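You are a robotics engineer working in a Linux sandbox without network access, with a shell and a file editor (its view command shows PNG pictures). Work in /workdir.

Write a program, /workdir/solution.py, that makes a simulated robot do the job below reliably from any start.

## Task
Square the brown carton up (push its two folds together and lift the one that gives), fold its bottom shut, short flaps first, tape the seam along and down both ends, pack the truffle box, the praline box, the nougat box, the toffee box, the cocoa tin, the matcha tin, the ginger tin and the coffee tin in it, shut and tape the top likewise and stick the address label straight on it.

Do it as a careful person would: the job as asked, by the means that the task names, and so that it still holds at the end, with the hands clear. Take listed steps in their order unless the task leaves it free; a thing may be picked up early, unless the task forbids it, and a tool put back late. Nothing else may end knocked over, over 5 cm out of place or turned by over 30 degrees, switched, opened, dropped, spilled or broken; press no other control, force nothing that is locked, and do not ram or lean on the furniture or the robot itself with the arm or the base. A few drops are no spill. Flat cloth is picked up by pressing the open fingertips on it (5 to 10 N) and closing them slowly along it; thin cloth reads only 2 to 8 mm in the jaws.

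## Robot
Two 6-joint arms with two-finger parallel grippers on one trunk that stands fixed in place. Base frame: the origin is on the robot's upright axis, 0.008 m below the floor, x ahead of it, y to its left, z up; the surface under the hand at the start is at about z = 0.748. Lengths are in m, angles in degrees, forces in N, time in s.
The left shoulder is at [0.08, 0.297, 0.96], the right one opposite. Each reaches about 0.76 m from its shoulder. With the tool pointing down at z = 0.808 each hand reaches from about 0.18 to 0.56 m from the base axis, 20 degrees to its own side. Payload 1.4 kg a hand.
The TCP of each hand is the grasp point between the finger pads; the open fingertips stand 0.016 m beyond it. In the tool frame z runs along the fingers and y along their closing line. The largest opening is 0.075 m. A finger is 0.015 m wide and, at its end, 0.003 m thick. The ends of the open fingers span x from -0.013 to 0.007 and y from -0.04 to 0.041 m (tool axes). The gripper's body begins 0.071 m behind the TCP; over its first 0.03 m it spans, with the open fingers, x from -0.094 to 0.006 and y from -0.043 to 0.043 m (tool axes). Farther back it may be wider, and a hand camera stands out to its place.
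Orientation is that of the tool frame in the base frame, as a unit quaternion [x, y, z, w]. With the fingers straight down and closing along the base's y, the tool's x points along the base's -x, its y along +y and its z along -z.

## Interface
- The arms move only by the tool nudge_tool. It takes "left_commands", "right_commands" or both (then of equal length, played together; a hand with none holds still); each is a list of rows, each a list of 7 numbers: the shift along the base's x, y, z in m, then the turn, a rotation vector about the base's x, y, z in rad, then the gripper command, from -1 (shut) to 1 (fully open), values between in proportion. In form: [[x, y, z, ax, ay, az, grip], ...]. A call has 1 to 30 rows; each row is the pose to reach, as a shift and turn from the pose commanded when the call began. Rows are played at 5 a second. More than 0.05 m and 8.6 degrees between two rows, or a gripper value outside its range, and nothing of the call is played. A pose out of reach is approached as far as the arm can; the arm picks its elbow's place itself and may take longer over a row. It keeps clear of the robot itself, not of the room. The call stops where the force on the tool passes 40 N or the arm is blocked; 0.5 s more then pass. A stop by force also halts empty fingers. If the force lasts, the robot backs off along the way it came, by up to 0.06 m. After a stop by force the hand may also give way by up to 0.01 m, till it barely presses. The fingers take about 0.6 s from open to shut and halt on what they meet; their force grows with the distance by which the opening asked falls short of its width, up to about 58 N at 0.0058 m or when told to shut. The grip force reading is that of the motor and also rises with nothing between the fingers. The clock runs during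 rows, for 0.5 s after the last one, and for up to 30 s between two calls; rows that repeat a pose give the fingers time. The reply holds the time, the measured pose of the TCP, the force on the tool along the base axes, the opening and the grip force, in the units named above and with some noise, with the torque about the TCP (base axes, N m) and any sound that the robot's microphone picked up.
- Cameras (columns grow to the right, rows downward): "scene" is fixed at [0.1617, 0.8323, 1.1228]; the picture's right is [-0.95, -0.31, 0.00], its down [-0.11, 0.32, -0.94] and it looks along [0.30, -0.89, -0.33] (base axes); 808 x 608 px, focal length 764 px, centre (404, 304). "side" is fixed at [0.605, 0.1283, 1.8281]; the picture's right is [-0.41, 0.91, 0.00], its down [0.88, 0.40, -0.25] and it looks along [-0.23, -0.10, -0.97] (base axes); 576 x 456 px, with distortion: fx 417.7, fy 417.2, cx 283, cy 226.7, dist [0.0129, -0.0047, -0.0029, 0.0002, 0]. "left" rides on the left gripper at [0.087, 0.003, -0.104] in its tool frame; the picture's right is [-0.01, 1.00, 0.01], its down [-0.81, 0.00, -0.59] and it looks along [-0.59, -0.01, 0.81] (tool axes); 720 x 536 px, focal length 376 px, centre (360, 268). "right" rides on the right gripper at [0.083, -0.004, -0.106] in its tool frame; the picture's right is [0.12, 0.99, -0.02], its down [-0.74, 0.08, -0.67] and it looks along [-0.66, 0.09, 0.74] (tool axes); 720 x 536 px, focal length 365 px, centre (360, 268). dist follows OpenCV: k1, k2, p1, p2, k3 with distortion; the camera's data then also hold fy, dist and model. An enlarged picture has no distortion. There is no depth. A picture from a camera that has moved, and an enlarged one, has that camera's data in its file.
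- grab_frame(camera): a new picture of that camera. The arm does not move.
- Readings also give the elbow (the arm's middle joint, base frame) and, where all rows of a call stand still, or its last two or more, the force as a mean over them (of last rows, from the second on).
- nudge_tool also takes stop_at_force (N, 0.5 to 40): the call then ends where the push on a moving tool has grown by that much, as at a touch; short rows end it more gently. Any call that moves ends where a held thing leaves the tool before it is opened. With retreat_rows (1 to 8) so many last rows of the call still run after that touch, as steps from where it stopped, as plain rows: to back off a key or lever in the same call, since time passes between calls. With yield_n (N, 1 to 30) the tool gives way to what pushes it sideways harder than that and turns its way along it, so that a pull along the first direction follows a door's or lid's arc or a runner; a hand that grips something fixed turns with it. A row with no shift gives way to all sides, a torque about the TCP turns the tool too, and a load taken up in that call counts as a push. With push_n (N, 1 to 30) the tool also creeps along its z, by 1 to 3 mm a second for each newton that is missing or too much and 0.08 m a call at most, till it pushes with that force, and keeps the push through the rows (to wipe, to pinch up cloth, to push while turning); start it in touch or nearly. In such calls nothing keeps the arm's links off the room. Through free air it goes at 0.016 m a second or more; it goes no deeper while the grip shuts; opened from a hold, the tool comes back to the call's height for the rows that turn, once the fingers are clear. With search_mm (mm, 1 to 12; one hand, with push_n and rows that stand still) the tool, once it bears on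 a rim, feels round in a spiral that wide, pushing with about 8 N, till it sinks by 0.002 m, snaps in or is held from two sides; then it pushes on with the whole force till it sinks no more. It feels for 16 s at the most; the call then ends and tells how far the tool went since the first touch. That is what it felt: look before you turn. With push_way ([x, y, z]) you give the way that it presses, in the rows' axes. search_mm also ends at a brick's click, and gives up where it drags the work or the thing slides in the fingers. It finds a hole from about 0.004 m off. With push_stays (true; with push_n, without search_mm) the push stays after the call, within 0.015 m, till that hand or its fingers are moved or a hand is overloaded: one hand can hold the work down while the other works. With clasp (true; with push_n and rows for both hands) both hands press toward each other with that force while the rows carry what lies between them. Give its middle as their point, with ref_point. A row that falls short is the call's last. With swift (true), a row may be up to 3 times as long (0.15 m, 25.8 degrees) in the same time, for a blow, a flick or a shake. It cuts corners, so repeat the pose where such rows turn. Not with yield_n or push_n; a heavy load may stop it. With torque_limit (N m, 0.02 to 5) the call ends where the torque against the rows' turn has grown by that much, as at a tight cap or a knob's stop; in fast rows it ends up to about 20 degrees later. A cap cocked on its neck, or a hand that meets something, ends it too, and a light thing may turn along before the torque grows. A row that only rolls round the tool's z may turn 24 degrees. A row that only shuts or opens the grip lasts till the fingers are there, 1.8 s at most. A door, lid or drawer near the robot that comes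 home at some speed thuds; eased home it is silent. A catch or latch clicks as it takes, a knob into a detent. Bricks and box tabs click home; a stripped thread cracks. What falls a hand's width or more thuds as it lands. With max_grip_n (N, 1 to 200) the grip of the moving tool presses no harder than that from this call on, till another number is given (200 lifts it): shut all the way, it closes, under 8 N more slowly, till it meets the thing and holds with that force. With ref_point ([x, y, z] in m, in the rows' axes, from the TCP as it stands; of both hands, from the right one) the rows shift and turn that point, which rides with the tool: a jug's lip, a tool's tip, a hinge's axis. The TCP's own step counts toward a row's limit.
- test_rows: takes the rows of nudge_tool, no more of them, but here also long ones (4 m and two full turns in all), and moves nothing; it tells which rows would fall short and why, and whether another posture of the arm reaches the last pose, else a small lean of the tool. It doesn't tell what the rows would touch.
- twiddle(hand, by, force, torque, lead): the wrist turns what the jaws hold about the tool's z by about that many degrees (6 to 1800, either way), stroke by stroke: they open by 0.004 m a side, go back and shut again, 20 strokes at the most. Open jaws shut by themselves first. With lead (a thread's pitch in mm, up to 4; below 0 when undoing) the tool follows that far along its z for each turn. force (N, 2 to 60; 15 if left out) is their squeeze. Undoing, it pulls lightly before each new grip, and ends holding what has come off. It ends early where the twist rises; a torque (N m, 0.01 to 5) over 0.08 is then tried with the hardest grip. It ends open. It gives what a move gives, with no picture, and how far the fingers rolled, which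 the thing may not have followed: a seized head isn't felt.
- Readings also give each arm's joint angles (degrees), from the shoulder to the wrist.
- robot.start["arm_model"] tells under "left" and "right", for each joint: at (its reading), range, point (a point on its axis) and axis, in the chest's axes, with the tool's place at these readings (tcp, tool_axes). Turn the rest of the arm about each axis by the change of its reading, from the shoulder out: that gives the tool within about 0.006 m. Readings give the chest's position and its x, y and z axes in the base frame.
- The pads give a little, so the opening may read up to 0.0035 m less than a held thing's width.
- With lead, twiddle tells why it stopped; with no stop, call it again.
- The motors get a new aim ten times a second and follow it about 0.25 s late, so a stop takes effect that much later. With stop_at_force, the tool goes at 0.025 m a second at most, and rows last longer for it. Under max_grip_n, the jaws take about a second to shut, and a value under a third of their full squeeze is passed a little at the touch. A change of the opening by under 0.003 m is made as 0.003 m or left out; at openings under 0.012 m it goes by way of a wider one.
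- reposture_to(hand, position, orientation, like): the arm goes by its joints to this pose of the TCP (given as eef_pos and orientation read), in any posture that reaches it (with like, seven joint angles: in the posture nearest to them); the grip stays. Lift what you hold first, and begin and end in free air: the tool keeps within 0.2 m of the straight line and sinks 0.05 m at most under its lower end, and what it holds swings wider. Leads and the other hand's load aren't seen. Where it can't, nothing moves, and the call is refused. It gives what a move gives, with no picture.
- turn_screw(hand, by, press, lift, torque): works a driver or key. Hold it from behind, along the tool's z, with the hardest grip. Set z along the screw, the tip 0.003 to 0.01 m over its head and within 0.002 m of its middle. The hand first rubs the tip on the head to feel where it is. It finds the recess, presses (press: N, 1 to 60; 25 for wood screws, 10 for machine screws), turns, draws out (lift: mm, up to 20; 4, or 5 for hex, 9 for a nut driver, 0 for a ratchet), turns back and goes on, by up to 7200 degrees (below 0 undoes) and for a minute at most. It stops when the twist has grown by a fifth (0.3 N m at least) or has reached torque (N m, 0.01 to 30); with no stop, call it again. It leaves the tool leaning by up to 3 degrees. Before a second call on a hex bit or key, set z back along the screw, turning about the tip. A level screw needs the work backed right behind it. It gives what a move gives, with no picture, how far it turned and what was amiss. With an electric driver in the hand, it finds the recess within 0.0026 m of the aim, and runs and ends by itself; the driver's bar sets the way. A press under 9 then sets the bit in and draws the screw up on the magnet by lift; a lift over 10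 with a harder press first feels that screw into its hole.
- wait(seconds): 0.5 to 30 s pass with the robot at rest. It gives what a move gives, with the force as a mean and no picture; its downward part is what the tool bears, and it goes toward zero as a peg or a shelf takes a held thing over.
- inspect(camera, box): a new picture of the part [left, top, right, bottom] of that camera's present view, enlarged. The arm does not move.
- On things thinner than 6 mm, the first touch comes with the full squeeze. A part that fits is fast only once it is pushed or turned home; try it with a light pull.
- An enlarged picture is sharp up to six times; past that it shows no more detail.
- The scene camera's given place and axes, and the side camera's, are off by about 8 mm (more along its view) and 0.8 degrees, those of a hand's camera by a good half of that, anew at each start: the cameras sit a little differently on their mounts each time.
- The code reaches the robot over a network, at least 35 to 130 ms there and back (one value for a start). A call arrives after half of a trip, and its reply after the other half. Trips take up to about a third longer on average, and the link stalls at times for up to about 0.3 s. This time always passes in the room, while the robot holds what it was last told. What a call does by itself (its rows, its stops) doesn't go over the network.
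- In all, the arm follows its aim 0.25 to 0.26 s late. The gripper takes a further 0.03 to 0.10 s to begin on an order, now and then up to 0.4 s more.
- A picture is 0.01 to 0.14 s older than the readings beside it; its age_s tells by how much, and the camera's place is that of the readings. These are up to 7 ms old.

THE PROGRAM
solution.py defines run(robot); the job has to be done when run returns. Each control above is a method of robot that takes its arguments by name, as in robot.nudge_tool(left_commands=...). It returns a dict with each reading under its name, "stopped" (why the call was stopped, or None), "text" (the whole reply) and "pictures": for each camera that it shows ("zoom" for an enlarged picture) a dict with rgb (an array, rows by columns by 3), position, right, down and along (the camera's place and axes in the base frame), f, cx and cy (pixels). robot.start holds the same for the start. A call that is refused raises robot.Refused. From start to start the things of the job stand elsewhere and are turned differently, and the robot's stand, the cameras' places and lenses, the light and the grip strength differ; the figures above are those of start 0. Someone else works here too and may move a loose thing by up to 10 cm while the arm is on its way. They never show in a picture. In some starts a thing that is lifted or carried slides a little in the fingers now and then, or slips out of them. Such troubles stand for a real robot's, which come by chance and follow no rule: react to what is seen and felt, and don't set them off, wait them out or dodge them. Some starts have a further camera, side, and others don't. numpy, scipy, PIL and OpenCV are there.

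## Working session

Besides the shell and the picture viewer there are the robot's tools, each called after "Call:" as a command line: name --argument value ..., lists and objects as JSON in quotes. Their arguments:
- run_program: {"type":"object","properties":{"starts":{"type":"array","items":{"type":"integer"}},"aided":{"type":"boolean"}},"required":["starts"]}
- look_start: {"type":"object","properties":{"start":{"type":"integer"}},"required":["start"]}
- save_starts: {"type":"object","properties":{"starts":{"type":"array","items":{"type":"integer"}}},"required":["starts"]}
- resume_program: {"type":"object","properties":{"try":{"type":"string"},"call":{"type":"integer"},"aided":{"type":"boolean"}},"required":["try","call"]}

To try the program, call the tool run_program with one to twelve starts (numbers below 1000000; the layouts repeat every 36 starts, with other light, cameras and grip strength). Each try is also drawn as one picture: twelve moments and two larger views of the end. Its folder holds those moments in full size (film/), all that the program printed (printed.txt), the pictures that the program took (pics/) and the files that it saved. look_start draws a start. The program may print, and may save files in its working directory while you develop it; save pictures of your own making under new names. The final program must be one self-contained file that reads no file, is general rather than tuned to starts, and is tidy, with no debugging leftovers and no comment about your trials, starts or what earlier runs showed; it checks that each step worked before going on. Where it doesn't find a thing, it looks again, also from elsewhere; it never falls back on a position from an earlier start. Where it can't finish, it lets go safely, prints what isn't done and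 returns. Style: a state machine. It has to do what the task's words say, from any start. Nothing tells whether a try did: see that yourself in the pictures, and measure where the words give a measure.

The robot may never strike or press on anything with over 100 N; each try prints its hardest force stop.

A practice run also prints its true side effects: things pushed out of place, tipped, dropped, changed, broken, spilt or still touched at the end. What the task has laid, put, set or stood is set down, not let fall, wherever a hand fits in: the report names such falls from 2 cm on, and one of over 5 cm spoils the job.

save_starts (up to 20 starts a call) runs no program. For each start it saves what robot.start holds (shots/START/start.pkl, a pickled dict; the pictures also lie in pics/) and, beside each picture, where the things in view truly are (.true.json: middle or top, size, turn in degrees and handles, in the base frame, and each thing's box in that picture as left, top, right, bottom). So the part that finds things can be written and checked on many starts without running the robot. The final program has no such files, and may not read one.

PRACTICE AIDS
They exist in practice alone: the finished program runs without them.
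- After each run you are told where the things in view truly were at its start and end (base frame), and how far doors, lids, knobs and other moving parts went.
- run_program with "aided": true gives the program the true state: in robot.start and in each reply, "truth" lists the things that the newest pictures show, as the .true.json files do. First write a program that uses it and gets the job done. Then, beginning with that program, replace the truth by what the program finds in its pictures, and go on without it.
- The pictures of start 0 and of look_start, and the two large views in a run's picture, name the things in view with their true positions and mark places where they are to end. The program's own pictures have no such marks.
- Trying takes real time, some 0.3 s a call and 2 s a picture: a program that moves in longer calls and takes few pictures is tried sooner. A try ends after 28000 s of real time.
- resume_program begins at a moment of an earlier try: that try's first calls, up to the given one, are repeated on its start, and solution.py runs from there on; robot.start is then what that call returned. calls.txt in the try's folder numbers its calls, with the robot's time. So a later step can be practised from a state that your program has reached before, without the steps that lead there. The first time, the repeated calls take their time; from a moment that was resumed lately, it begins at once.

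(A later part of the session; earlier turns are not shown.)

```bash
cd /workdir; cat src/7_cell.py; cat src/91_job.py
```

```text
# ---------------------------------------------------------------- knowing where things are

TABLE_ABOUT = .745


def check(condition, trouble):
    if not condition:
        raise Trouble(trouble)


def spread(Q, first, count):
    """So many postures that differ most from each other, in a short order."""
    chosen = [first]
    for _ in range(count):
        chosen.append(Q[np.min([np.linalg.norm((Q - q) * (1, 1, 1, 1, 1.3, .6), axis=1) for q in chosen], 0).argmax()])
    order = [chosen.pop(0)]
    while chosen:
        order.append(chosen.pop(int(np.argmin([np.abs(q - order[-1]).max() for q in chosen]))))
    return order[1:]


def raised(arm, yaw, lean=0, out=.27, z=1.):
    """A pose well above the table, at a bearing from the arm's base."""
    return Pose(vec(*arm.chain.base[:2], z) + heading(yaw) * out, rot(Z, yaw) @ rot(Y, -lean) @ DOWN)


class Cell(Rig):
    """The robot, with what it has seen of the things around it."""

    def __init__(self, robot):
        super().__init__(robot, robot.start['arm_model'])
        self.goods, self.gun, self.feeder, self.card = all_goods(), Gun('tape gun'), Feeder('label feeder'), Card('card')
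        self.table, self.carton, self.likely, self.unknown = None, None, [], []
        self.views, self.scene_error, self.doubts = [], Pose(), 0
        self.mounts = {arm: View(robot.start['pictures'][arm.name], [], arm).mount for arm in self.arms}

    def loose(self):
        """The things that stand on the table and may be put elsewhere."""
        things = [good for good in self.goods if not good.packed] + [self.gun]
        return [thing for thing in things if thing.pose and thing not in (self.left.held, self.right.held)]

    def fixed(self):
        return [block for thing in (self.table, self.feeder, self.card) if thing.pose for block in thing.blocks()]

    def blocks(self, *without):
        things = [thing for thing in self.loose() + [self.carton] if thing not in without]
        return self.fixed() + self.unknown + [block for thing in things for block in thing.blocks()]

    def look(self, arm=None):
        """A new picture from a hand's camera, or from the scene camera."""
        camera = arm.name if arm else 'scene'
        view = View(self.call('grab_frame', camera=camera)['pictures'][camera], self.arms, arm)
        if not arm:
            view.pose = view.given @ self.scene_error
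        return view

    def viewpoints(self, arm, target, distances, blocks, steep=.5):
        """Postures in which the hand's camera sees a point over its fingers."""
        mount = self.mounts[arm]
        sight = mount.R @ unit(vec(0, -.25, 1))
        R = ATTITUDES[(ATTITUDES @ sight)[:, 2] < -steep]
        P = np.vstack([target - R @ (mount.p + sight * distance) for distance in distances])
        Q, margin = arm.chain.solve_all(P, np.tile(R, (len(distances), 1, 1)))
        Q = Q[margin > 10]
        Q = Q[self.space(arm, blocks, Arm.FULL, bool(self.other(arm).held)).gaps(Q) > .018] if len(Q) else Q
        check(len(Q), f'the {arm.name} hand finds no place to look from')
        return Q

    def aim_camera(self, arm, target, cost):
        """Bring a hand to the posture of least cost from which it sees a point."""
        self.move(arm, arm.chain.pose(min(self.viewpoints(arm, target, (.22, .3), self.blocks()), key=cost)), Arm.FULL)

    def overview(self):
        """Pictures of the whole table."""
        views, low = [], [Block(Pose((.6, 0, TABLE_ABOUT)), (.45, .9, .11))]
        for how in [(yaw, 0, .3, 1.) for yaw in (35, 0, -35)] + [(yaw, 15, .32, 1.08) for yaw in (-30, -5, 25)]:
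            self.travel({arm: raised(arm, *how) for arm in self.arms}, low, Arm.FULL)
            views += [self.look(arm) for arm in self.arms]
        return views + [self.look()], low

    def calibrate(self):
        """Find the flat carton, look at it from many postures and work out the errors of arms and cameras from that."""
        views, low = self.overview()
        brown, sheet = votes(views, BROWN, TABLE_ABOUT), oblong(-1, 1, -1, 1) * (LONG + SHORT, WALL + 2 * FLAP) / 2
        place, yaw, score = seek([(brown, filled(sheet * .95), 1), (brown, border(sheet * 1.12), -.5)], range(-150, -29, 3))
        check(score > .5, 'the flat carton is not in sight')
        low += [Block(Pose((place[0] + .37, 0, .9)), (.2, .6, .17)), Block(Pose((.5, place[1] * .7, 1)), (.5, .015, .5))]
        tours = [spread(self.viewpoints(arm, place + vec(0, arm.side * .06, TABLE_ABOUT), (.26, .31, .36), low, .55), arm.q, 8)
                 for arm in self.arms]
        for postures in zip(*tours):
            self.travel({arm: arm.chain.pose(q) for arm, q in zip(self.arms, postures)}, low[:2])
            views += [self.look(arm) for arm in self.arms]

        def cameras(x):
            errors = dict(zip(self.arms, x[4:34].reshape(2, -1)))
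            return [v.arm.camera(v.read_q, v.mount, errors[v.arm]) if v.arm else v.given @ twist(x[34:]) for v in views]

        flat_carton, doubt = Carton(corner=2), np.r_[np.radians([1, .7, .7, 2, 2, 3]), np.repeat([.007, .004, .007], 3)]
        fit = Fit(lambda x: flat_carton.placed(x[:3], x[3], True).solids(), np.r_[place[:2], TABLE_ABOUT, yaw, np.zeros(36)],
                  np.r_[.03, .03, .015, 5, doubt, doubt, .006, .006, [.012] * 4], views, (45, 30, 18, 10, 6, 4, 3), 16, cameras)
        check(fit.share > .5, 'the pictures of the flat carton do not agree')
        for arm, errors in zip(self.arms, fit.x[4:34].reshape(2, -1)):
            arm.calibrate(errors)
        for view, pose in zip(views, cameras(fit.x)):
            view.pose = pose
        self.scene_error, self.carton = twist(fit.x[34:]), flat_carton.placed(fit.x[:3], fit.x[3], True)
        self.table = Table(views, fit.x[2])
        return views

    def in_sight(self, views, height):
        """The cells of the table over which two pictures show this height."""
        points = CELLS + Z * (self.table.z + height)
        return (self.table.inside(CELLS) > -.03) & (sum(view.shows(points, view.project(points)) for view in views) > min(len(views) - 1, 1))

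    def find(self, thing, views, allowed=True):
        """Seek a thing on the table. A good is sought where nothing else stands."""
        allowed = allowed & (self.table.inside(CELLS) > -.03)
        if isinstance(thing, Good):
            allowed &= self.in_sight(views, .02)
            for block in [block for other in self.loose() if other.name != thing.name for block in other.blocks()]:
                allowed &= block.distance(CELLS + Z * (self.table.z + .02)) > .012
        return thing.find(views, self.table.z, allowed)

    def tour(self, arm, target):
        """Pictures of a point from four sides."""
        for q in spread(self.viewpoints(arm, target, (.32, .4), self.blocks()), arm.q, 4):
            self.move(arm, arm.chain.pose(q), Arm.FULL)
            yield self.look(arm)

    def review_goods(self):
        """Look the goods over, and follow those that have got elsewhere."""
        goods, self.unknown = [thing for thing in self.loose() if thing is not self.gun], []
        views = [*self.tour(self.left, np.mean([good.pose.p for good in goods], 0)), self.look()] if goods else []
        for good in goods:
            trial, near = copy(good), np.linalg.norm((CELLS - good.pose.p)[..., :2], axis=2) < .14
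            if (trial.refine(views, good.pose) or self.find(trial, views, near)) and norm(trial.pose.p - good.pose.p) > .01:
                good.pose, good.lying = trial.pose, trial.lying

    def search(self, thing, arm, around):
        """Look for a thing from several sides, around a point and then on toward the carton."""
        views = []
        for target in np.linspace(around, self.carton.foot, 3, endpoint=False):
            for view in self.tour(arm, target):
                views += [view] if views else [view, self.look()]
                if len(views) > 2 and self.find(thing, views):
                    return
            thing.upset = True
        raise Trouble(f'the {thing.name} is not to be found')

    def relocate(self, thing, arm, guess):
        """Measure a thing from a hand, and search for it if it is not near a guess. Tells whether it was."""
        thing.pose = guess
        there = thing.refine([self.look(arm)], guess)
        if not there:
            self.search(thing, arm, guess.p)
        return there

    def confirm(self, thing, arm):
        """Measure a thing from the hand that is about to take it. Returns how it lies against where it was thought to."""
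        thought = thing.pose
        check(self.relocate(thing, arm, thought), f'the {thing.name} was not where it had been')
        check(norm(thing.pose.p - thought.p) < .015 and angle(thing.pose.R, thought.R) < 12, f'the {thing.name} has shifted')
        return thing.pose @ thought.inv()

    def fit_carton(self, views, guess, handicap=0.):
        """How well the pictures bear out a carton near a guess (over 1 where they do), that carton and the cameras' places."""
        def carton(x):
            return guess.changed(None, x[4], **dict(zip(guess.folds, x[5:]))).placed(x[:3], x[3], guess.lying)

        fit = Fit(lambda x: carton(x).solids(), [*guess.middle[:2], self.table.z, guess.pose.yaw, guess.corner, *guess.folds.values()],
                  [.02, .02, .002, 8, .01 if guess.closed else 12, 6, 6, 6, 6], views, (36, 24, 16, 10, 6, 4, 3))
        return fit.overlap(BROWN) + .4 * fit.share - handicap, carton(fit.x), fit.cameras

    def seek_carton(self, views, carton):
        """Guesses of such a carton anywhere on the table, standing or lying."""
        rigid, guesses = carton.closed or min(carton.folds.values()) > 45, []
        for lying, corner in ((False, 90), (True, 90))[:1 + carton.closed] if rigid else ((False, 80), (True, 75), (True, 35), (True, 3)):
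            model = carton.changed(None, corner).placed(vec(0, 0, 0), 0, lying)
            high = model.points().max(0)
            brown, outline = votes(views, BROWN, self.table.z + high[2] * .6), oblong(-1, 1, -1, 1) * high[:2]
            probes, allowed = [(brown, filled(outline * .85), 1), (brown, border(outline * 1.2), -.5)], self.in_sight(views, high[2] * .6)
            for yaws in np.arange(-180, 0, 6).reshape(5 if corner > 45 else 3, -1):
                place, yaw, _ = seek(probes, yaws, allowed)
                guesses.append(model.placed(place + Z * self.table.z, carton.pose.yaw + wrap(yaw - carton.pose.yaw, 180), lying))
        return guesses

    def see_carton(self, *others):
        """Look at the carton from both sides and measure it, beginning at the thought state and at other likely ones."""
        carton, arms = self.carton, [arm for arm in self.arms if not arm.held]
        for outward, enough in ((-5, 1.04), (20, 1), (5, .97)):
            target, halos, goals = carton.points().mean(0), [guess.halo() for guess in (carton, *others)], {}
            blocks = self.blocks() + halos[:1] + [Block(Pose((.5, np.clip(target[1], -.08, .08), 1)), (.5, .03, .5))]
            for arm in arms:
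                Q, usual = self.viewpoints(arm, target, (.36, .42), blocks), arm.solve(raised(arm, arm.side * outward, 20, .3, 1.1))[0]
                goals[arm] = arm.chain.pose(Q[np.linalg.norm((Q - usual) * (2, 1, 1, 1, 1, .5), axis=1).argmin()])
            self.travel(goals, self.blocks(), Arm.FULL, shunned=halos)
            *_, scene = views = [self.look(arm) for arm in arms] + [self.look()]
            scene.doubt = scene.doubt * (1 + len(arms))
            fits = [self.fit_carton(views, guess) for guess in dict.fromkeys((self.carton, carton, *others))]
            if max(fit[0] for fit in fits) < 1.13:
                kinds = {guess.closed: guess for guess in (*others, self.carton)}.values()
                fits += [self.fit_carton(views, guess) for kind in kinds for guess in self.seek_carton(views, kind)]
                fits.append(self.fit_carton(views, max(fits, key=lambda fit: fit[0])[1]))
            for side in carton.folds:
                low, high = np.percentile([guess.folds[side] for guess in (self.carton, *others)], (0, 100))
                if high - low > 10:
                    best = max(fits, key=lambda fit: fit[0])[1]
                    fits += [self.fit_carton(views, best.changed(**{side: fold}), .04) for fold in np.arange(low, min(high - 5, 65), 14)]
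            quality, carton, cameras = max(fits, key=lambda fit: fit[0])
            if quality > enough:
                self.carton, self.views, self.scene_error = carton, views, scene.given.inv() @ cameras[scene]
                scene.pose = cameras[scene]
                return carton
        raise Trouble('the carton is not to be made out')

    def confirm_carton(self, hand=None, within=.016):
        """With the hands where they are, make sure that the carton has stayed in its place. Returns it as one of them sees it.

        A difference that comes again after a new measurement lies with the cameras, so more is allowed then.
        """
        views = {arm: self.look(arm) for arm in (*self.arms, None) if not arm or arm.held is not self.gun}
        quality, carton, cameras = self.fit_carton(list(views.values()), self.carton)
        if quality < .95 - .07 * self.doubts or np.abs(carton.points() - self.carton.points())[:, :2].max() > within + .006 * self.doubts:
            self.doubts += 1
            raise Trouble('the carton has shifted')
        self.doubts, carton = 0, carton.changed(views[hand].pose @ cameras[views[hand]].inv() @ carton.pose)
        return carton.placed(vec(*carton.foot[:2], self.table.z), carton.pose.yaw, carton.lying)

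    def move(self, arm, pose, opening=None, swept=None):
        """Bring one hand to a pose. The other one makes way if it is idle."""
        other, goals = self.other(arm), {arm: pose}
        swept = swept or arm.balls(arm.solve(pose)[0], arm.hand(opening))
        if not other.busy and gap_between(swept, other.balls())[0] < .02:
            goals[other] = raised(other, other.side * 35)
        self.travel(goals, self.blocks(), {arm: opening})

    def approach(self, *steps, opening=None):
        """Bring hands to where their steps begin."""
        if len(steps) == 1:
            self.move(steps[0].arm, steps[0].aims[0].pose, opening, steps[0].swept)
        else:
            self.travel({step.arm: step.aims[0].pose for step in steps}, self.blocks(), opening)
        self.settle(*(step.arm for step in steps))


# ---------------------------------------------------------------- the job

class Job(Worker):
    """The state machine. Each state does one step, or finds it done, and names the next state."""
    STEPS = ('squaring the carton', 'folding its bottom', 'taping its bottom', 'packing the goods', 'folding its top',
             'taping its top', 'sticking the label on')
    WAY_OUT = {'give_up': 'clear_hands', 'return_gun': 'clear_hands', 'clear_hands': None}

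    def __init__(self, robot):
        super().__init__(robot)
        self.state, self.done, self.visits, self.failures = 'survey', 0, Counter(), Counter()
        self.resume, self.given_up, self.creased, self.jams = None, False, {}, 0

    @property
    def stage(self):
        """What visits and failures are counted by."""
        return self.state, self.done, sum(good.packed for good in self.goods)

    def care(self, usual):
        """1 for the usual number of visits to a state, and less as it has to make do."""
        return np.interp(self.visits[self.stage], (usual, usual + 6), (1, .1))

    def observe(self):
        carton, self.likely = self.see_carton(*self.likely), []
        return carton

    @property
    def place(self):
        """Where the carton is to stand for the step at hand."""
        return self.places[np.clip(self.done - 2, 0, 2)]

    def set_right(self, fitness, care):
        """Bring the carton back to its place if it has strayed too far: by a long flap while one stands. Tells whether it had."""
        carton, place = self.carton, self.place
        if fitness(carton) > .35 * care * fitness(place):
            return False
        if min(carton.folds[side] for side in SIDES) < 20:
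            self.carry_toward(place, care)
        else:
            self.slide(carton.placed(place.foot, place.pose.yaw))
        self.observe()
        return True

    def survey(self):
        views = self.calibrate()
        missing = [thing for thing in [self.card, self.feeder, self.gun, *self.goods] if not self.find(thing, views)]
        for thing in missing:
            arm = self.left if isinstance(thing, Good) else self.right
            if thing is not self.card:
                self.search(thing, arm, self.carton.foot + vec(.05, arm.side * .33, 0))
        return 'prepare'

    def prepare(self):
        """While the carton lies flat, put the gun and the goods out of the way of the work."""
        self.places = [self.work_place(Carton(closed=closed), packing) for closed, packing in ((False, False), (True, True), (True, False))]
        zone = self.course()
        self.reserved = np.vstack([zone, zone_of(*self.places, wider=.06)])
        if self.make_room(zone):
            return 'prepare'
        if not self.gun_turned:
            self.turn_gun(zone)
        return 'square'

    def square(self):
        carton = self.observe()
        if not carton.lying or carton.corner > 45:
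            return 'stand'
        self.open_up(1.25 + .15 * min(self.failures[self.stage], 2))
        return 'square'

    def stand(self):
        """Bring the carton upright and square to where it can be shut."""
        carton, care = self.carton, self.care(4)
        if carton.lying and carton.corner < 45:
            return 'square'
        square = not carton.lying and abs(carton.corner - 90) < 10 - 4 * care
        if square and self.fit_for_shutting(carton) > .5 * care * self.fit_for_shutting(self.place):
            self.done, self.creased, self.jams = max(self.done, 1), {}, 0
            return 'fold'
        if carton.lying or carton.closed or not self.true_up(self.place):
            self.carry_toward(self.place, care)
        self.observe()
        return 'stand'

    def proud_flap(self):
        """The short flap that may be in the long ones' way: one that could not be squeezed home, after jams each in turn."""
        ends = sorted(ENDS, key=lambda side: -self.creased.get(side, 0))
        doubtful = self.jams or self.creased.get(ends[0], 0) > PROUD
        return ends[self.jams // 2 % 2] if doubtful and self.failures[self.stage] < 3 else None

    def fold(self):
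        carton = self.carton
        if carton.lying:
            return 'stand'
        if self.set_right(self.fit_for_shutting, self.care(9)):
            return 'fold'
        standing = [side for side, fold in carton.folds.items() if fold < (45 if side in ENDS else 36)]
        fresh = [side for side in ENDS if side not in self.creased and max(carton.folds[long] for long in SIDES) < 10]
        if standing and standing[0] in ENDS:
            self.bend(standing[0])
        elif fresh:
            self.creased[fresh[0]] = self.crease(fresh[0], .012 if carton.closed or self.jams else .017)
        elif not standing:
            self.done = 5 if carton.closed else 2
            return 'tape'
        else:
            return self.fold_long(*standing)
        self.observe()
        return 'fold'

    def fold_long(self, side, second=None):
        """If a long flap of the empty carton jams, the short ones are first squeezed once more."""
        self.bend(side, second and self.proud_flap())
        if self.observe().folds[side] < 36:
            self.creased, self.jams = self.creased if self.carton.closed or self.jams else {}, self.jams + 1
        return 'fold'

    def tape(self):
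        if self.set_right(self.fit_for_taping, self.care(1)):
            return 'tape'
        self.make_room(zone_of(taping_plan().best(self.right, self.carton.pose, self.fixed())))
        if self.gun_step(self.gun.pose, True).merit <= 0:
            self.turn_gun()
        self.take_gun(True)
        self.roll_tape(.01 + .002 * self.failures[self.stage])
        self.lay_gun(self.gun.pose)
        return 'check_tape'

    def check_tape(self):
        carton = self.observe()
        if min(carton.folds[side] for side in SIDES) < 78:
            return 'fold'
        if self.bare_spots():
            print('The tape is missing in places.')
            if self.visits[self.stage] < 3 + self.failures[('tape', *self.stage[1:])]:
                return 'tape'
        self.done = 6 if carton.closed else 3
        return 'label' if carton.closed else 'gather'

    def gather(self):
        """Fetch the far goods while the carton is not in the arm's way."""
        far = [good for good in self.by_distance(self.goods) if norm((good.pose.p - self.left.chain.base)[:2]) > .52]
        if not far or self.visits[self.stage] > 18 or self.failures[self.stage] > 3:
            self.review_goods()
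            return 'turn_over'
        self.shift_good(far[0], zone_of(self.place, wider=.02))
        return 'gather'

    def turn_over(self):
        if self.observe().closed:
            return 'set_up'
        self.tip_over(self.place)
        return 'turn_over'

    def set_up(self):
        """Bring the carton, open end up, to where it can be packed."""
        care = self.care(3)
        if not self.carton.lying and self.fit_for_packing(self.carton) > .65 * care * self.fit_for_packing(self.place):
            return 'pack'
        self.carry_toward(self.place, care)
        self.observe()
        return 'set_up'

    def pack(self):
        waiting = [good for good in self.goods if not good.packed]
        if not waiting:
            self.observe()
            self.done = 4
            return 'stand'
        place = PLACES[-len(waiting)]
        goods = self.by_distance(good for good in waiting if isinstance(good, place[0]))
        merits = {tilt: self.packing(self.carton, place, tilt).merit for tilt in tilts(place)}
        if max(merits.values()) <= 0:
            return 'set_up'
        for beside in PLACES[:-len(waiting)] if self.blocked[place] else ():
            if beside[:2] == (Box, place[1]):
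                aims = self.enter(beside, max(merits, key=merits.get), 0)
                self.thread(aims[:4])
                self.shove(aims)
        choices = [(merit, (good, tilt)) for tilt, merit in merits.items() if merit > .6 * max(merits.values())
                   for good in goods if not good.lying]
        choice = pick_best(choices, lambda choice, least: self.picking(*choice, OFF_MIDDLE, least=max(least, .3)).merit)
        if choice:
            self.stow(choice[0], place, choice[1])
        else:
            self.shift_good(goods[0])
        return 'pack'

    def label(self):
        merit, *how = self.labelling(self.observe())
        if merit < (.72 if self.visits[self.stage] < 3 else .1) and not self.right.held:
            goal = self.sliding_goal(self.carton, lambda goal, least: self.labelling(goal, least / .6)[0] * .6, 2)
            if self.labelling(goal)[0] > merit * 1.2:
                self.slide(goal)
                return 'label'
        check(how, 'the hands cannot bring the label to the carton')
        self.stick_label(*how)
        carton, label = self.observe(), Label('label')
        check(label.refine(self.views, carton.pose @ how[3]), 'the label is not on the carton')
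        if abs(wrap(label.pose.yaw - carton.pose.yaw, 180)) > 8:
            print('The label is stuck on askew.')
        self.done = 7
        return 'return_gun'

    @property
    def gun_is_back(self):
        home = self.gun_home
        return not home or not self.right.held and norm(self.gun.pose.p - home.p) < .04 and angle(self.gun.pose.R, home.R) < 23

    def return_gun(self):
        if self.gun_is_back:
            return 'clear_hands'
        pose, merit = self.home_for_gun(self.carton)
        if not self.right.held and self.gun_step(self.gun.pose, False).merit <= 0:
            self.turn_gun()
        elif merit > .3:
            if not self.right.held:
                self.take_gun(False)
            self.lay_gun(pose)
            self.confirm(self.gun, self.right)
        else:
            self.slide(self.sliding_goal(self.observe(), lambda goal, _: self.home_for_gun(goal)[1] * 1.5))
            self.observe()
        return 'return_gun'

    def clear_hands(self):
        self.travel({arm: raised(arm, arm.side * 30) for arm in self.arms if not arm.held}, self.blocks(), Arm.FULL)
        return None

    def draw_back(self):
        """After a trouble: take all force off, let go of what is not carried, and raise the hands."""
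        for arm in self.arms:
            arm.relax()
            arm.aim, arm.busy = Aim(arm.pose), False
            if arm.held and arm.width < arm.held.WIDTHS[0]:
                arm.held.upset, arm.held = True, None
        self.go({arm: arm.aim.exerting(opening=None if arm.held else min(arm.width + .02, Arm.FULL)) for arm in self.arms}, hold=2)
        for arm in self.arms:
            start, other = arm.aim.pose, self.other(arm).balls()
            least = min(gap_between(arm.balls(), other)[0] - .005, -.005)
            way = list(takewhile(lambda pose: arm.reach(pose) > 0 and gap_between(arm.balls(arm.solve(pose)[0]), other)[0] > least, (
                start.back(.02 * (not arm.held)) + Z * z for z in np.linspace(0, max(TABLE_ABOUT + .22 - start.p[2], .05), 9))))
            if way:
                self.go({arm: way}, speed=.07)
        return 'take_stock' if self.table and not self.given_up else self.resume

    def take_stock(self):
        if self.left.held:
            self.set_good_aside()
        self.observe()
        if self.right.held is self.gun:
            self.lay_gun(self.gun.pose)
        self.review_goods()
        return self.resume

    def give_up(self):
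        """Put down whatever the hands hold."""
        if self.left.held:
            self.set_good_aside()
        if self.right.held is self.gun:
            self.lay_gun(self.gun.pose)
        return 'return_gun' if self.table else None

    def step(self):
        """Do one state. One that fails is taken up again; one that keeps failing leads to the way out."""
        state, stage = self.state, self.stage
        self.visits[stage] += 1
        try:
            check(self.visits[stage] < 30, 'there is no headway')
            self.state = getattr(self, state)()
        except (Trouble, ValueError, ArithmeticError, cv2.error) as trouble:
            print(f'{state}: {trouble}')
            self.failures[stage] += 1
            if state not in ('draw_back', 'take_stock'):
                self.resume = 'check_tape' if state == 'tape' else state
            if self.failures[stage] > 5:
                self.resume, self.given_up = self.resume and self.WAY_OUT.get(self.resume, 'give_up'), True
            self.state = self.resume if state == 'draw_back' else 'draw_back'

    def run(self):
        while self.state:
            self.step()
        left = self.STEPS[self.done:] + ('putting the tape gun back',) * (not self.gun_is_back)
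        print('Not done: ' + ', '.join(left) + '.' if left else 'The carton is packed, taped and labelled.')


def run(robot):
    Job(robot).run()
```

```bash
cd /workdir; cat src/8_moving.py
```

```text
# ---------------------------------------------------------------- moving things about

def gap_to(points, radii, blocks):
    return min((block.distance(points) - radii).min() for block in blocks)


def zone_of(*parts, wider=0.):
    """Balls (x, y, z, radius) for the room that cartons and steps take."""
    return np.vstack([np.column_stack([part.swept[0][0], part.swept[1] - .02]) if isinstance(part, Step)
                      else np.pad(part.points(), ((0, 0), (0, 1)), constant_values=.008 + wider) for part in parts])


def between(a, b, share, lift=0.):
    """The carton part of the way from one rest to another, with its lowest edge so high over the table."""
    yaw, roll = a.pose.yaw + wrap(b.pose.yaw - a.pose.yaw) * share, 90 * (a.lying + (int(b.lying) - a.lying) * share)
    carton = a.changed(tip_at(a.middle + (b.middle - a.middle) * share, rot(Z, yaw) @ rot(X, roll), vec(0, 0, -WALL / 2)))
    return a.changed(carton.pose + Z * (a.foot[2] + lift - carton.foot[2]))


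class Mover(Cell):
    """Takes, carries and puts down the goods, the gun and the carton."""

    def __init__(self, robot):
        super().__init__(robot)
        self.gun_home, self.gun_turned, self.roller = None, False, None
        self.places, self.reserved, self.blocked = [], NOWHERE, Counter()

    def grid(self, xs, ys, step=.02):
        points = np.array([(x, y, self.table.z) for x in np.arange(*xs, step) for y in np.arange(*ys, step)])
        return points[self.table.inside(points) > 0]

    def surroundings(self):
        """What the carton and the hands have to keep clear of; the goods can be put aside."""
        return self.fixed() + (self.gun.blocks() if self.gun_turned and not self.right.held else [])

    def room_for(self, carton):
        points = carton.points()
        return min((self.table.inside(points).min() + .035) / .04, gap_to(points, 0, self.surroundings()[1:] + ROBOT) / .025, 1)

    def in_the_way(self, zone):
        return [thing for thing in self.loose() if gap_to(zone[:, :3], zone[:, 3], thing.blocks()) < .008]

    def by_distance(self, things):
        return sorted(things, key=lambda thing: norm(thing.pose.p - self.left.chain.base))

    def make_room(self, zone):
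        """Put aside whatever stands in a zone. Tells whether there was any."""
        things = self.in_the_way(zone)
        for thing in self.by_distance(things):
            if thing is self.gun:
                self.turn_gun(zone)
            else:
                self.shift_good(thing, zone)
        return bool(things)

    def grasp(self, thing, step, opening, force):
        arm = step.arm
        self.approach(step, opening=opening)
        slip = self.confirm(thing, arm)
        above, there = (aim.within(slip) for aim in step.aims)
        self.go({arm: [above, there]}, speed=.07, hold=1)
        self.settle(arm, tolerance=.002, tries=3)
        check(norm(arm.lag()) < .007, f'the hand does not get down to the {thing.name}')
        self.jaws(arm, 0, hold=5, max_grip_n=force)
        check(thing.WIDTHS[0] < arm.width < thing.WIDTHS[1], f'the {thing.name} is not in the jaws')
        arm.held, arm.grip = thing, thing.pose.inv() @ there.pose

    def lift(self, arm):
        self.back_off({arm: Z * .04 - arm.aim.pose.R[:, 2] * .015}, .06)
        check(arm.width > arm.held.WIDTHS[0], f'the {arm.held.name} slipped from the jaws')

    def lower(self, step):
        """Bring what a hand holds down along a step, until it rests. A gun that has sagged in the jaws touches early."""
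        arm = step.arm
        self.go({arm: [*step.aims[1:-1], step.aims[-1] + Z * .007]}, speed=.08, hold=1)
        if arm.lag()[2] > -.011:
            self.settle(arm, tries=2)
        elif arm.held is not self.gun:
            self.go({arm: step.aims[-2::-1]})
            self.unknown.append(Block(step.aims[-1].pose @ arm.grip.inv(), (.03, .03, .02)))
            raise Trouble(f'something lies where the {arm.held.name} is to go')
        self.go({arm: step.aims[-1].exerting(-Z * (arm.held.WEIGHT + .8))}, speed=.03, hold=1)

    def release(self, arm, opening):
        thing, pose = arm.held, arm.pose @ arm.grip.inv()
        thing.pose, arm.held = flat((*pose.p[:2], self.table.z), pose.yaw), None
        self.go({arm: arm.aim.exerting(opening=opening)}, hold=3)

    def put_down(self, step, opening):
        self.approach(step)
        self.lower(step)
        self.release(step.arm, opening)
        self.back_off({step.arm: Z * .07})

    # the goods

    def picking(self, good, tilt, short=0., askew=False, least=0.):
        return picking_plan(good.square, tilt, short, askew).best(self.left, good.pose, self.blocks(good), None, least)

    def take_good(self, good, step):
        askew = good.square and abs(wrap(bearing(step.aims[1].pose.R[:, 1]) - good.pose.yaw, 90)) > 5
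        self.grasp(good, step, Arm.FULL if askew else .064, 10)

    def drag_good(self, good):
        arm, top = self.left, good.pose.p + Z * (2 * Good.ON_SIDE.p[2] if good.lying else Good.HEIGHT)
        step = dragging_plan().best(arm, flat(top, bearing(top - arm.chain.base)), self.blocks(good))
        check(step.merit > 0, f'the hand cannot get at the {good.name}')
        self.approach(step, opening=0)
        slip = self.confirm(good, arm) @ top - top
        slip = max((slip, slip / 2, slip * 0), key=lambda slip: min(arm.reach(step.aims[1].pose + slip), 1))
        above, on, near = (aim + slip for aim in step.aims)
        self.go({arm: [above, on]}, speed=.04, hold=2)
        self.go({arm: [near, near.exerting() + Z * .03]}, speed=.03, hold=1)
        self.relocate(good, arm, good.pose + (near.pose.p - on.pose.p) * .7)

    def shift_good(self, good, zone=NOWHERE):
        """Put a good where it is handy and out of the way, upright if that can be. One too far to grip is drawn nearer."""
        arm = self.left
        step = righting_plan().best(arm, good.pose, self.blocks(good), None, .2) if good.lying else Step()
        if step.merit > 0:
            self.take_good(good, step)
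            arm.grip, good.lying = Good.ON_SIDE.inv() @ arm.grip, False
        else:
            grip = pick_best([(1 - tilt / 100 - short * 15, (tilt, short, not good.lying)) for tilt in (0, 15, 30, 40, 46) for short in {0, .006 * (tilt < 40)}],
                             lambda grip, least: self.picking(good, *grip, max(least, .15)).merit)
            if not grip:
                return self.drag_good(good)
            self.take_good(good, self.picking(good, *grip))
        self.lift(arm)
        self.set_good_aside(zone)

    def set_good_aside(self, zone=NOWHERE):
        arm, blocks, spots = self.left, self.blocks(), self.grid((.2, .66), (-.1, .75), .015)
        off = np.abs(np.linalg.norm((spots - arm.chain.base)[:, :2], axis=1) - .35)
        free = np.min([block.distance(spots + Z * .02) for block in blocks[1:] + ROBOT], 0)
        worth = np.min([(free - .036) / .03, (self.table.inside(spots) - .035) / .02, (self.clearance(zone)(spots) - .044) / .02], 0)
        worth = np.clip(worth, 0, 1) * np.maximum(1 - (off / .14) ** 2, .25 - off)
        worth *= np.clip((self.clearance(self.reserved)(spots) - .03) / .025, .4, 1)
        plan = Plan([(arm.held.lying * abs(yaw - 180) / 30, [Aim(flat(Z * z, yaw) @ arm.grip) for z in (.05, 0)])
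                     for yaw in range(0, 360, 15)], .064)
        spot = pick_best([(w, flat(spot, bearing(spot - arm.chain.base))) for w, spot in zip(worth, spots) if w > 0],
                         lambda spot, least: plan.best(arm, spot, blocks, None, least).merit)
        check(spot, f'there is no room to put the {arm.held.name} aside')
        self.put_down(plan.best(arm, spot, blocks), min(arm.width + .018, Arm.FULL))

    def clearance(self, zone):
        """A function that tells how far points on the table are from the low part of a zone."""
        free, origin = np.ones(CELLS.shape[:2], np.uint8), CELLS[0, 0, :2]
        for x, y, _, radius in (zone[zone[:, 2] - zone[:, 3] < self.table.z + .08] - (*origin, 0, 0)) / CELL:
            cv2.circle(free, (round(y), round(x)), round(radius), 0, -1)
        far = cv2.distanceTransform(free, cv2.DIST_L2, 5) * CELL
        return lambda points: far[tuple(np.moveaxis(np.clip((points[..., :2] - origin) / CELL + .5, 0, vec(*far.shape) - 1).astype(int), -1, 0))]

    # the tape gun

    def gun_step(self, pose, reverse, cartons=()):
        return gun_plan(reverse).best(self.right, pose, self.blocks(self.gun) + [block for carton in cartons for block in carton.blocks()])

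    def take_gun(self, reverse):
        step = self.gun_step(self.gun.pose, reverse)
        check(step.merit > 0, 'the hand cannot get at the tape gun')
        self.grasp(self.gun, step, .045, 200)
        self.gun_home, self.roller = self.gun_home or self.gun.pose, self.see_roller() if reverse else None
        self.lift(self.right)

    def see_roller(self):
        """Where in the tool's frame the roller of the gripped gun is seen to be."""
        arm, view = self.right, self.look(self.right)
        hand = arm.pose
        fit = max((Fit(lambda x: self.gun.solids(hand @ twist(x) @ arm.grip.inv()), (0, 0, 0, 0, sag, 0), (.003, .001, .003, .01, .12, .01),
                       [view], (40, 28, 18, 12, 8, 5, 4, 3)) for sag in (0, -.1, .1)), key=lambda fit: fit.share)
        return twist(fit.x) @ arm.grip.inv() @ Gun.ROLLER

    def nudge_gun(self):
        """Push the gun ahead until the hand has room at its handle."""
        arm, gun = self.right, self.gun
        far = next((far for far in (.02, .03, .04, .05, .06, .08) if self.gun_step(gun.pose @ Pose(X * (far - .008)), False).merit > .3), None)
        step = nudging_plan(far).best(arm, gun.pose, self.blocks(gun)) if far else Step()
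        check(step.merit > 0, 'the hand cannot get at the tape gun')
        self.approach(step, opening=0)
        slip = self.confirm(gun, arm)
        self.gun_home = self.gun_home or gun.pose
        _, behind, ahead = (aim.within(slip) for aim in step.aims)
        self.go({arm: [behind, ahead.exerting(gun.pose.R[:, 0] * 2)]}, speed=.04, hold=1)
        self.settle(arm, tolerance=.004, tries=1)
        self.back_off({arm: Z * .06 - gun.pose.R[:, 0] * .02})
        self.relocate(gun, arm, gun.pose @ Pose(X * far))

    def gun_spot(self, zone, grips):
        """A free place for the gun in which the hand reaches it with these grips."""
        blocks, gun, choices = self.blocks(self.gun)[1:] + ROBOT, self.gun, []
        handles, needed, wanted = self.grid((.16, .6), (-.8, .1), .015), self.clearance(zone), self.clearance(self.reserved)
        for yaw in range(-180, 180, 8):
            R = rot(Z, yaw)
            places = handles - R @ vec(-.03, 0, 0)
            reach = np.min([self.right.chain.solve_all(places + R @ grip.p + Z * z, np.tile(R @ grip.R, (len(places), 1, 1)))[1]
                            for grip in map(gun_grip, grips) for z in (0, .06)], 0)
            places, reach = places[reach > 4], reach[reach > 4]
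            centres = places[:, None] + gun.BALLS[:, :3] @ R.T
            free = np.min([(block.distance(centres) - gun.BALLS[:, 3]).min(1) for block in blocks], 0)
            worth = np.min([np.minimum(reach / 16, 1), (free - .004) / .02, (self.table.inside(centres[:, :15]).min(1) - .01) / .03,
                            ((needed(centres) - gun.BALLS[:, 3]).min(1) - .012) / .025], 0)
            worth *= np.clip((wanted(centres) - gun.BALLS[:, 3]).min(1) / .025, .3, 1)
            worth *= 1 - np.linalg.norm(places - gun.pose.p, axis=1) * .4 - (places[:, 1] + .8) * .4
            choices += [(w, Pose(place, R)) for w, place in zip(worth, places) if w > 0]
        return pick_best(choices, lambda pose, _: min(self.gun_step(pose, reverse, self.places).merit for reverse in grips))

    def turn_gun(self, zone=NOWHERE):
        """Lay the gun where it can be taken either way round, or at least out of the way."""
        turned = self.gun_spot(zone, (False, True))
        spot = turned or self.gun_spot(zone, (False,))
        check(spot, 'there is no room to lay the tape gun')
        ahead, reverse = (self.gun_step(self.gun.pose, reverse).merit > .1 for reverse in (False, True))
        reverse = bool(reverse and turned and not ahead)
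        if not ahead and not reverse:
            self.nudge_gun()
        self.take_gun(reverse)
        self.lay_gun(spot)
        self.gun_turned = bool(turned)

    def home_for_gun(self, carton):
        """The gun's own place, or one close by that the hand has more room at, and its merit with the carton here."""
        blocks, column = self.fixed() + carton.blocks(), [Block(flat(carton.foot, carton.pose.yaw), (LONG / 2, SHORT / 2, 1))]

        def merit(pose, least=0.):
            balls = self.gun.balls(pose)
            room = min(gap_to(balls[:, :3], balls[:, 3], column) / .04, gap_to(balls[:, :3], balls[:, 3], blocks[1:]) / .01)
            return min(room, gun_plan(False).best(self.right, pose, blocks, None, least).merit) if room > least else 0

        pose = pick_best([(1 - norm((x, y)) * 20 - abs(turn) / 50, self.gun_home @ flat((x, y, 0), turn)) for x, y, turn in product(
            (-.01, 0, .01, .02, .03), (-.01, 0, .01), (-16, -8, 0, 8, 16))], merit, .6)
        return pose, merit(pose) if pose else 0

    def lay_gun(self, pose):
        arm = self.right
        self.put_down(Step(1, arm, [Aim(pose @ arm.grip + Z * z) for z in (.045, 0)], arm.hand()), .045)

    # the carton

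    def carrying(self, carton, goal, least=0.):
        """The best pinch of a flap by which the carton gets to a goal, and the carton on that way."""
        leads = (20, 20, 20, 20, 16, 10, 0) if carton.lying else (0,) * 5
        shares = np.linspace(0, 1, len(leads))
        stages = [between(carton, goal, share, .008 * carton.lying * (0 < share < 1)) for share in shares]
        blocks, frames = self.surroundings(), [stage.pose for stage in stages[:1] + stages]
        room = min(min(gap_to(stage.points(), 0, blocks[1:] + ROBOT) for stage in stages[1:]) / .015, 1)
        if room <= least:
            return Step(), stages
        step = finest(pinch_plan(side, round(carton.corner), leads).best(arm, frames, blocks, None, least)
                      for arm in self.arms for side in (('back',) if carton.lying else SIDES + ENDS * carton.closed)
                      if abs(carton.folds[side]) < 25)
        step.merit = min(step.merit, room)
        return step, stages

    def goal_toward(self, carton, target):
        """Where to stand the carton next: at the target if one carry gets it there, else as near as can be."""
        choices = [(1 - abs(wrap(yaw - carton.pose.yaw)) / 900, (target.foot, yaw)) for yaw in (target.pose.yaw, target.pose.yaw + 180)]
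        choices += [(.45 - norm(foot - target.foot) - abs(wrap(yaw - target.pose.yaw, 180)) / 500, (foot, yaw))
                    for foot in self.grid((.28, .58), (-.2, .2), .04) for yaw in carton.pose.yaw + np.arange(-60, 61, 20)]

        def merit(choice, least):
            goal = carton.placed(*choice)
            room = self.room_for(goal)
            return room if room <= least else min(room, self.carrying(carton, goal, least)[0].merit)

        choice = pick_best(choices, merit, .7)
        return choice and carton.placed(*choice)

    def fit_for_standing(self, carton, target, least=0.):
        """How well a lying carton can be stood up, at best right at the target."""
        goals = ((1, target.foot, target.pose.yaw), (.7, carton.foot + carton.pose.R[:, 2] * .03, carton.pose.yaw))
        return max(worth * self.carrying(carton, carton.placed(foot, yaw), least)[0].merit for worth, foot, yaw in goals)

    def sliding(self, start, goal, least=0.):
        frames = [flat(carton.foot, carton.pose.yaw) for carton in (between(start, goal, share) for share in (0, 0, 0, 0, .25, .5, .75, 1))]
        blocks = self.table.blocks(.011) + self.surroundings()[1:]
        shape = round(start.corner), start.lying, start.closed, *(round(fold / 45) * 45 for fold in start.folds.values())
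        return max(([sliding_plan(arm.side, arm.side * across, *shape).best(arm, frames, blocks, None, least) for arm in self.arms]
                    for across in ((0,) if start.lying else (1, -1))), key=lambda steps: min(step.merit for step in steps))

    def sliding_goal(self, start, fitness, scope=1, wish=None):
        """A fit place to which both hands can slide the carton, as near as can be to its start or to a wish."""
        wish = wish or start

        def merit(choice, least):
            goal = start.placed(*choice, start.lying)
            value = self.room_for(goal)
            if value > least:
                value = min(value, fitness(goal, least))
            return min(value, *(step.merit * 1.5 for step in self.sliding(start, goal, least / 1.5))) if value > least else value

        choice = pick_best([(1 - (norm(foot - wish.foot) * 2 + abs(turn) / 150) / scope, (foot, wish.pose.yaw + turn))
                            for foot in self.grid((.34, .56), (-.16, .2), .03 * scope) for turn in range(-30 * scope, 16, 15)], merit, .6)
        check(choice, 'there is no room to slide the carton to')
        return start.placed(*choice, start.lying)

    def next_rest(self, carton, target, care=1.):
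        """Where the carton goes next on its way to a target, and the steps and stages of that move."""
        if carton.lying and self.fit_for_standing(carton, target) < .4 * care:
            goal = self.sliding_goal(carton, lambda goal, least: self.fit_for_standing(goal, target, least / .75) * .75)
            return goal, self.sliding(carton, goal), [between(carton, goal, share) for share in (.3, .6, 1)]
        goal = self.goal_toward(carton, target)
        check(goal, 'the hands cannot carry the carton from where it is')
        step, stages = self.carrying(carton, goal)
        return goal, [step], stages[1:]

    def slide(self, goal):
        """Take the carton between both hands and slide it over the table."""
        steps = self.sliding(self.carton, goal)
        check(min(step.merit for step in steps) > 0, 'the hands cannot slide the carton')
        self.make_room(zone_of(*steps, goal, between(self.carton, goal, .5)))
        self.approach(*steps, opening=0 if goal.lying else .04)
        self.confirm_carton()
        self.carton, self.likely = goal, [self.carton]
        self.go({step.arm: step.aims[1:4] for step in steps}, speed=.04, hold=1)
        self.go({step.arm: step.aims[4:] for step in steps}, speed=.05, spin=15, hold=1)
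        inward = {arm: unit(arm.aim.force * (1, 1, 0)) for arm in self.arms}
        for _ in range(0 if goal.lying else 2):
            give = np.mean([arm.lag() @ inward[arm] for arm in self.arms])
            for arm in self.arms:
                arm.urge((arm.lag() - inward[arm] * give) * (.8, .8, 0))
            self.play({arm: [arm.aim] * 2 for arm in self.arms})
        self.back_off({arm: Z * .01 - inward[arm] * (.025 if goal.lying else .035) for arm in self.arms})

    def pinch(self, *steps):
        self.approach(*steps, opening=.045)
        self.confirm_carton()
        self.go({step.arm: step.aims[1] for step in steps}, speed=.06, hold=1)
        self.settle(*(step.arm for step in steps), tolerance=.003)
        for arm in (step.arm for step in steps):
            if self.carton.lying:
                self.nip(arm, arm.aim + Z * .045 * norm(arm.aim.pose.R[:2, 1]))
            else:
                self.jaws(arm, 0, hold=4, max_grip_n=200)
            check(arm.width < .008, 'the flap is not in the jaws')

    def unpinch(self, *arms):
        self.go({arm: arm.aim.exerting(opening=.035) for arm in arms}, hold=3)
        self.back_off({arm: Z * .03 - arm.aim.pose.R[:, 2] * .03 for arm in arms}, .06)

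    def carry_toward(self, target, care):
        """Take the carton by a flap and stand it at the target, or else bring it nearer to that."""
        goal, steps, stages = self.next_rest(self.carton, target, care)
        if goal.lying:
            return self.slide(goal)
        step, = steps
        self.make_room(zone_of(step, *stages))
        self.pinch(step)
        self.carton, self.likely = goal.facing(target.pose.yaw), [self.carton]
        stopped = self.go({step.arm: step.aims[2:]}, speed=.07, spin=20, hold=2)
        self.settle(step.arm, tolerance=.004, tries=1)
        self.unpinch(step.arm)
        check(not stopped, f'the carton was not carried all the way: {stopped}')
```

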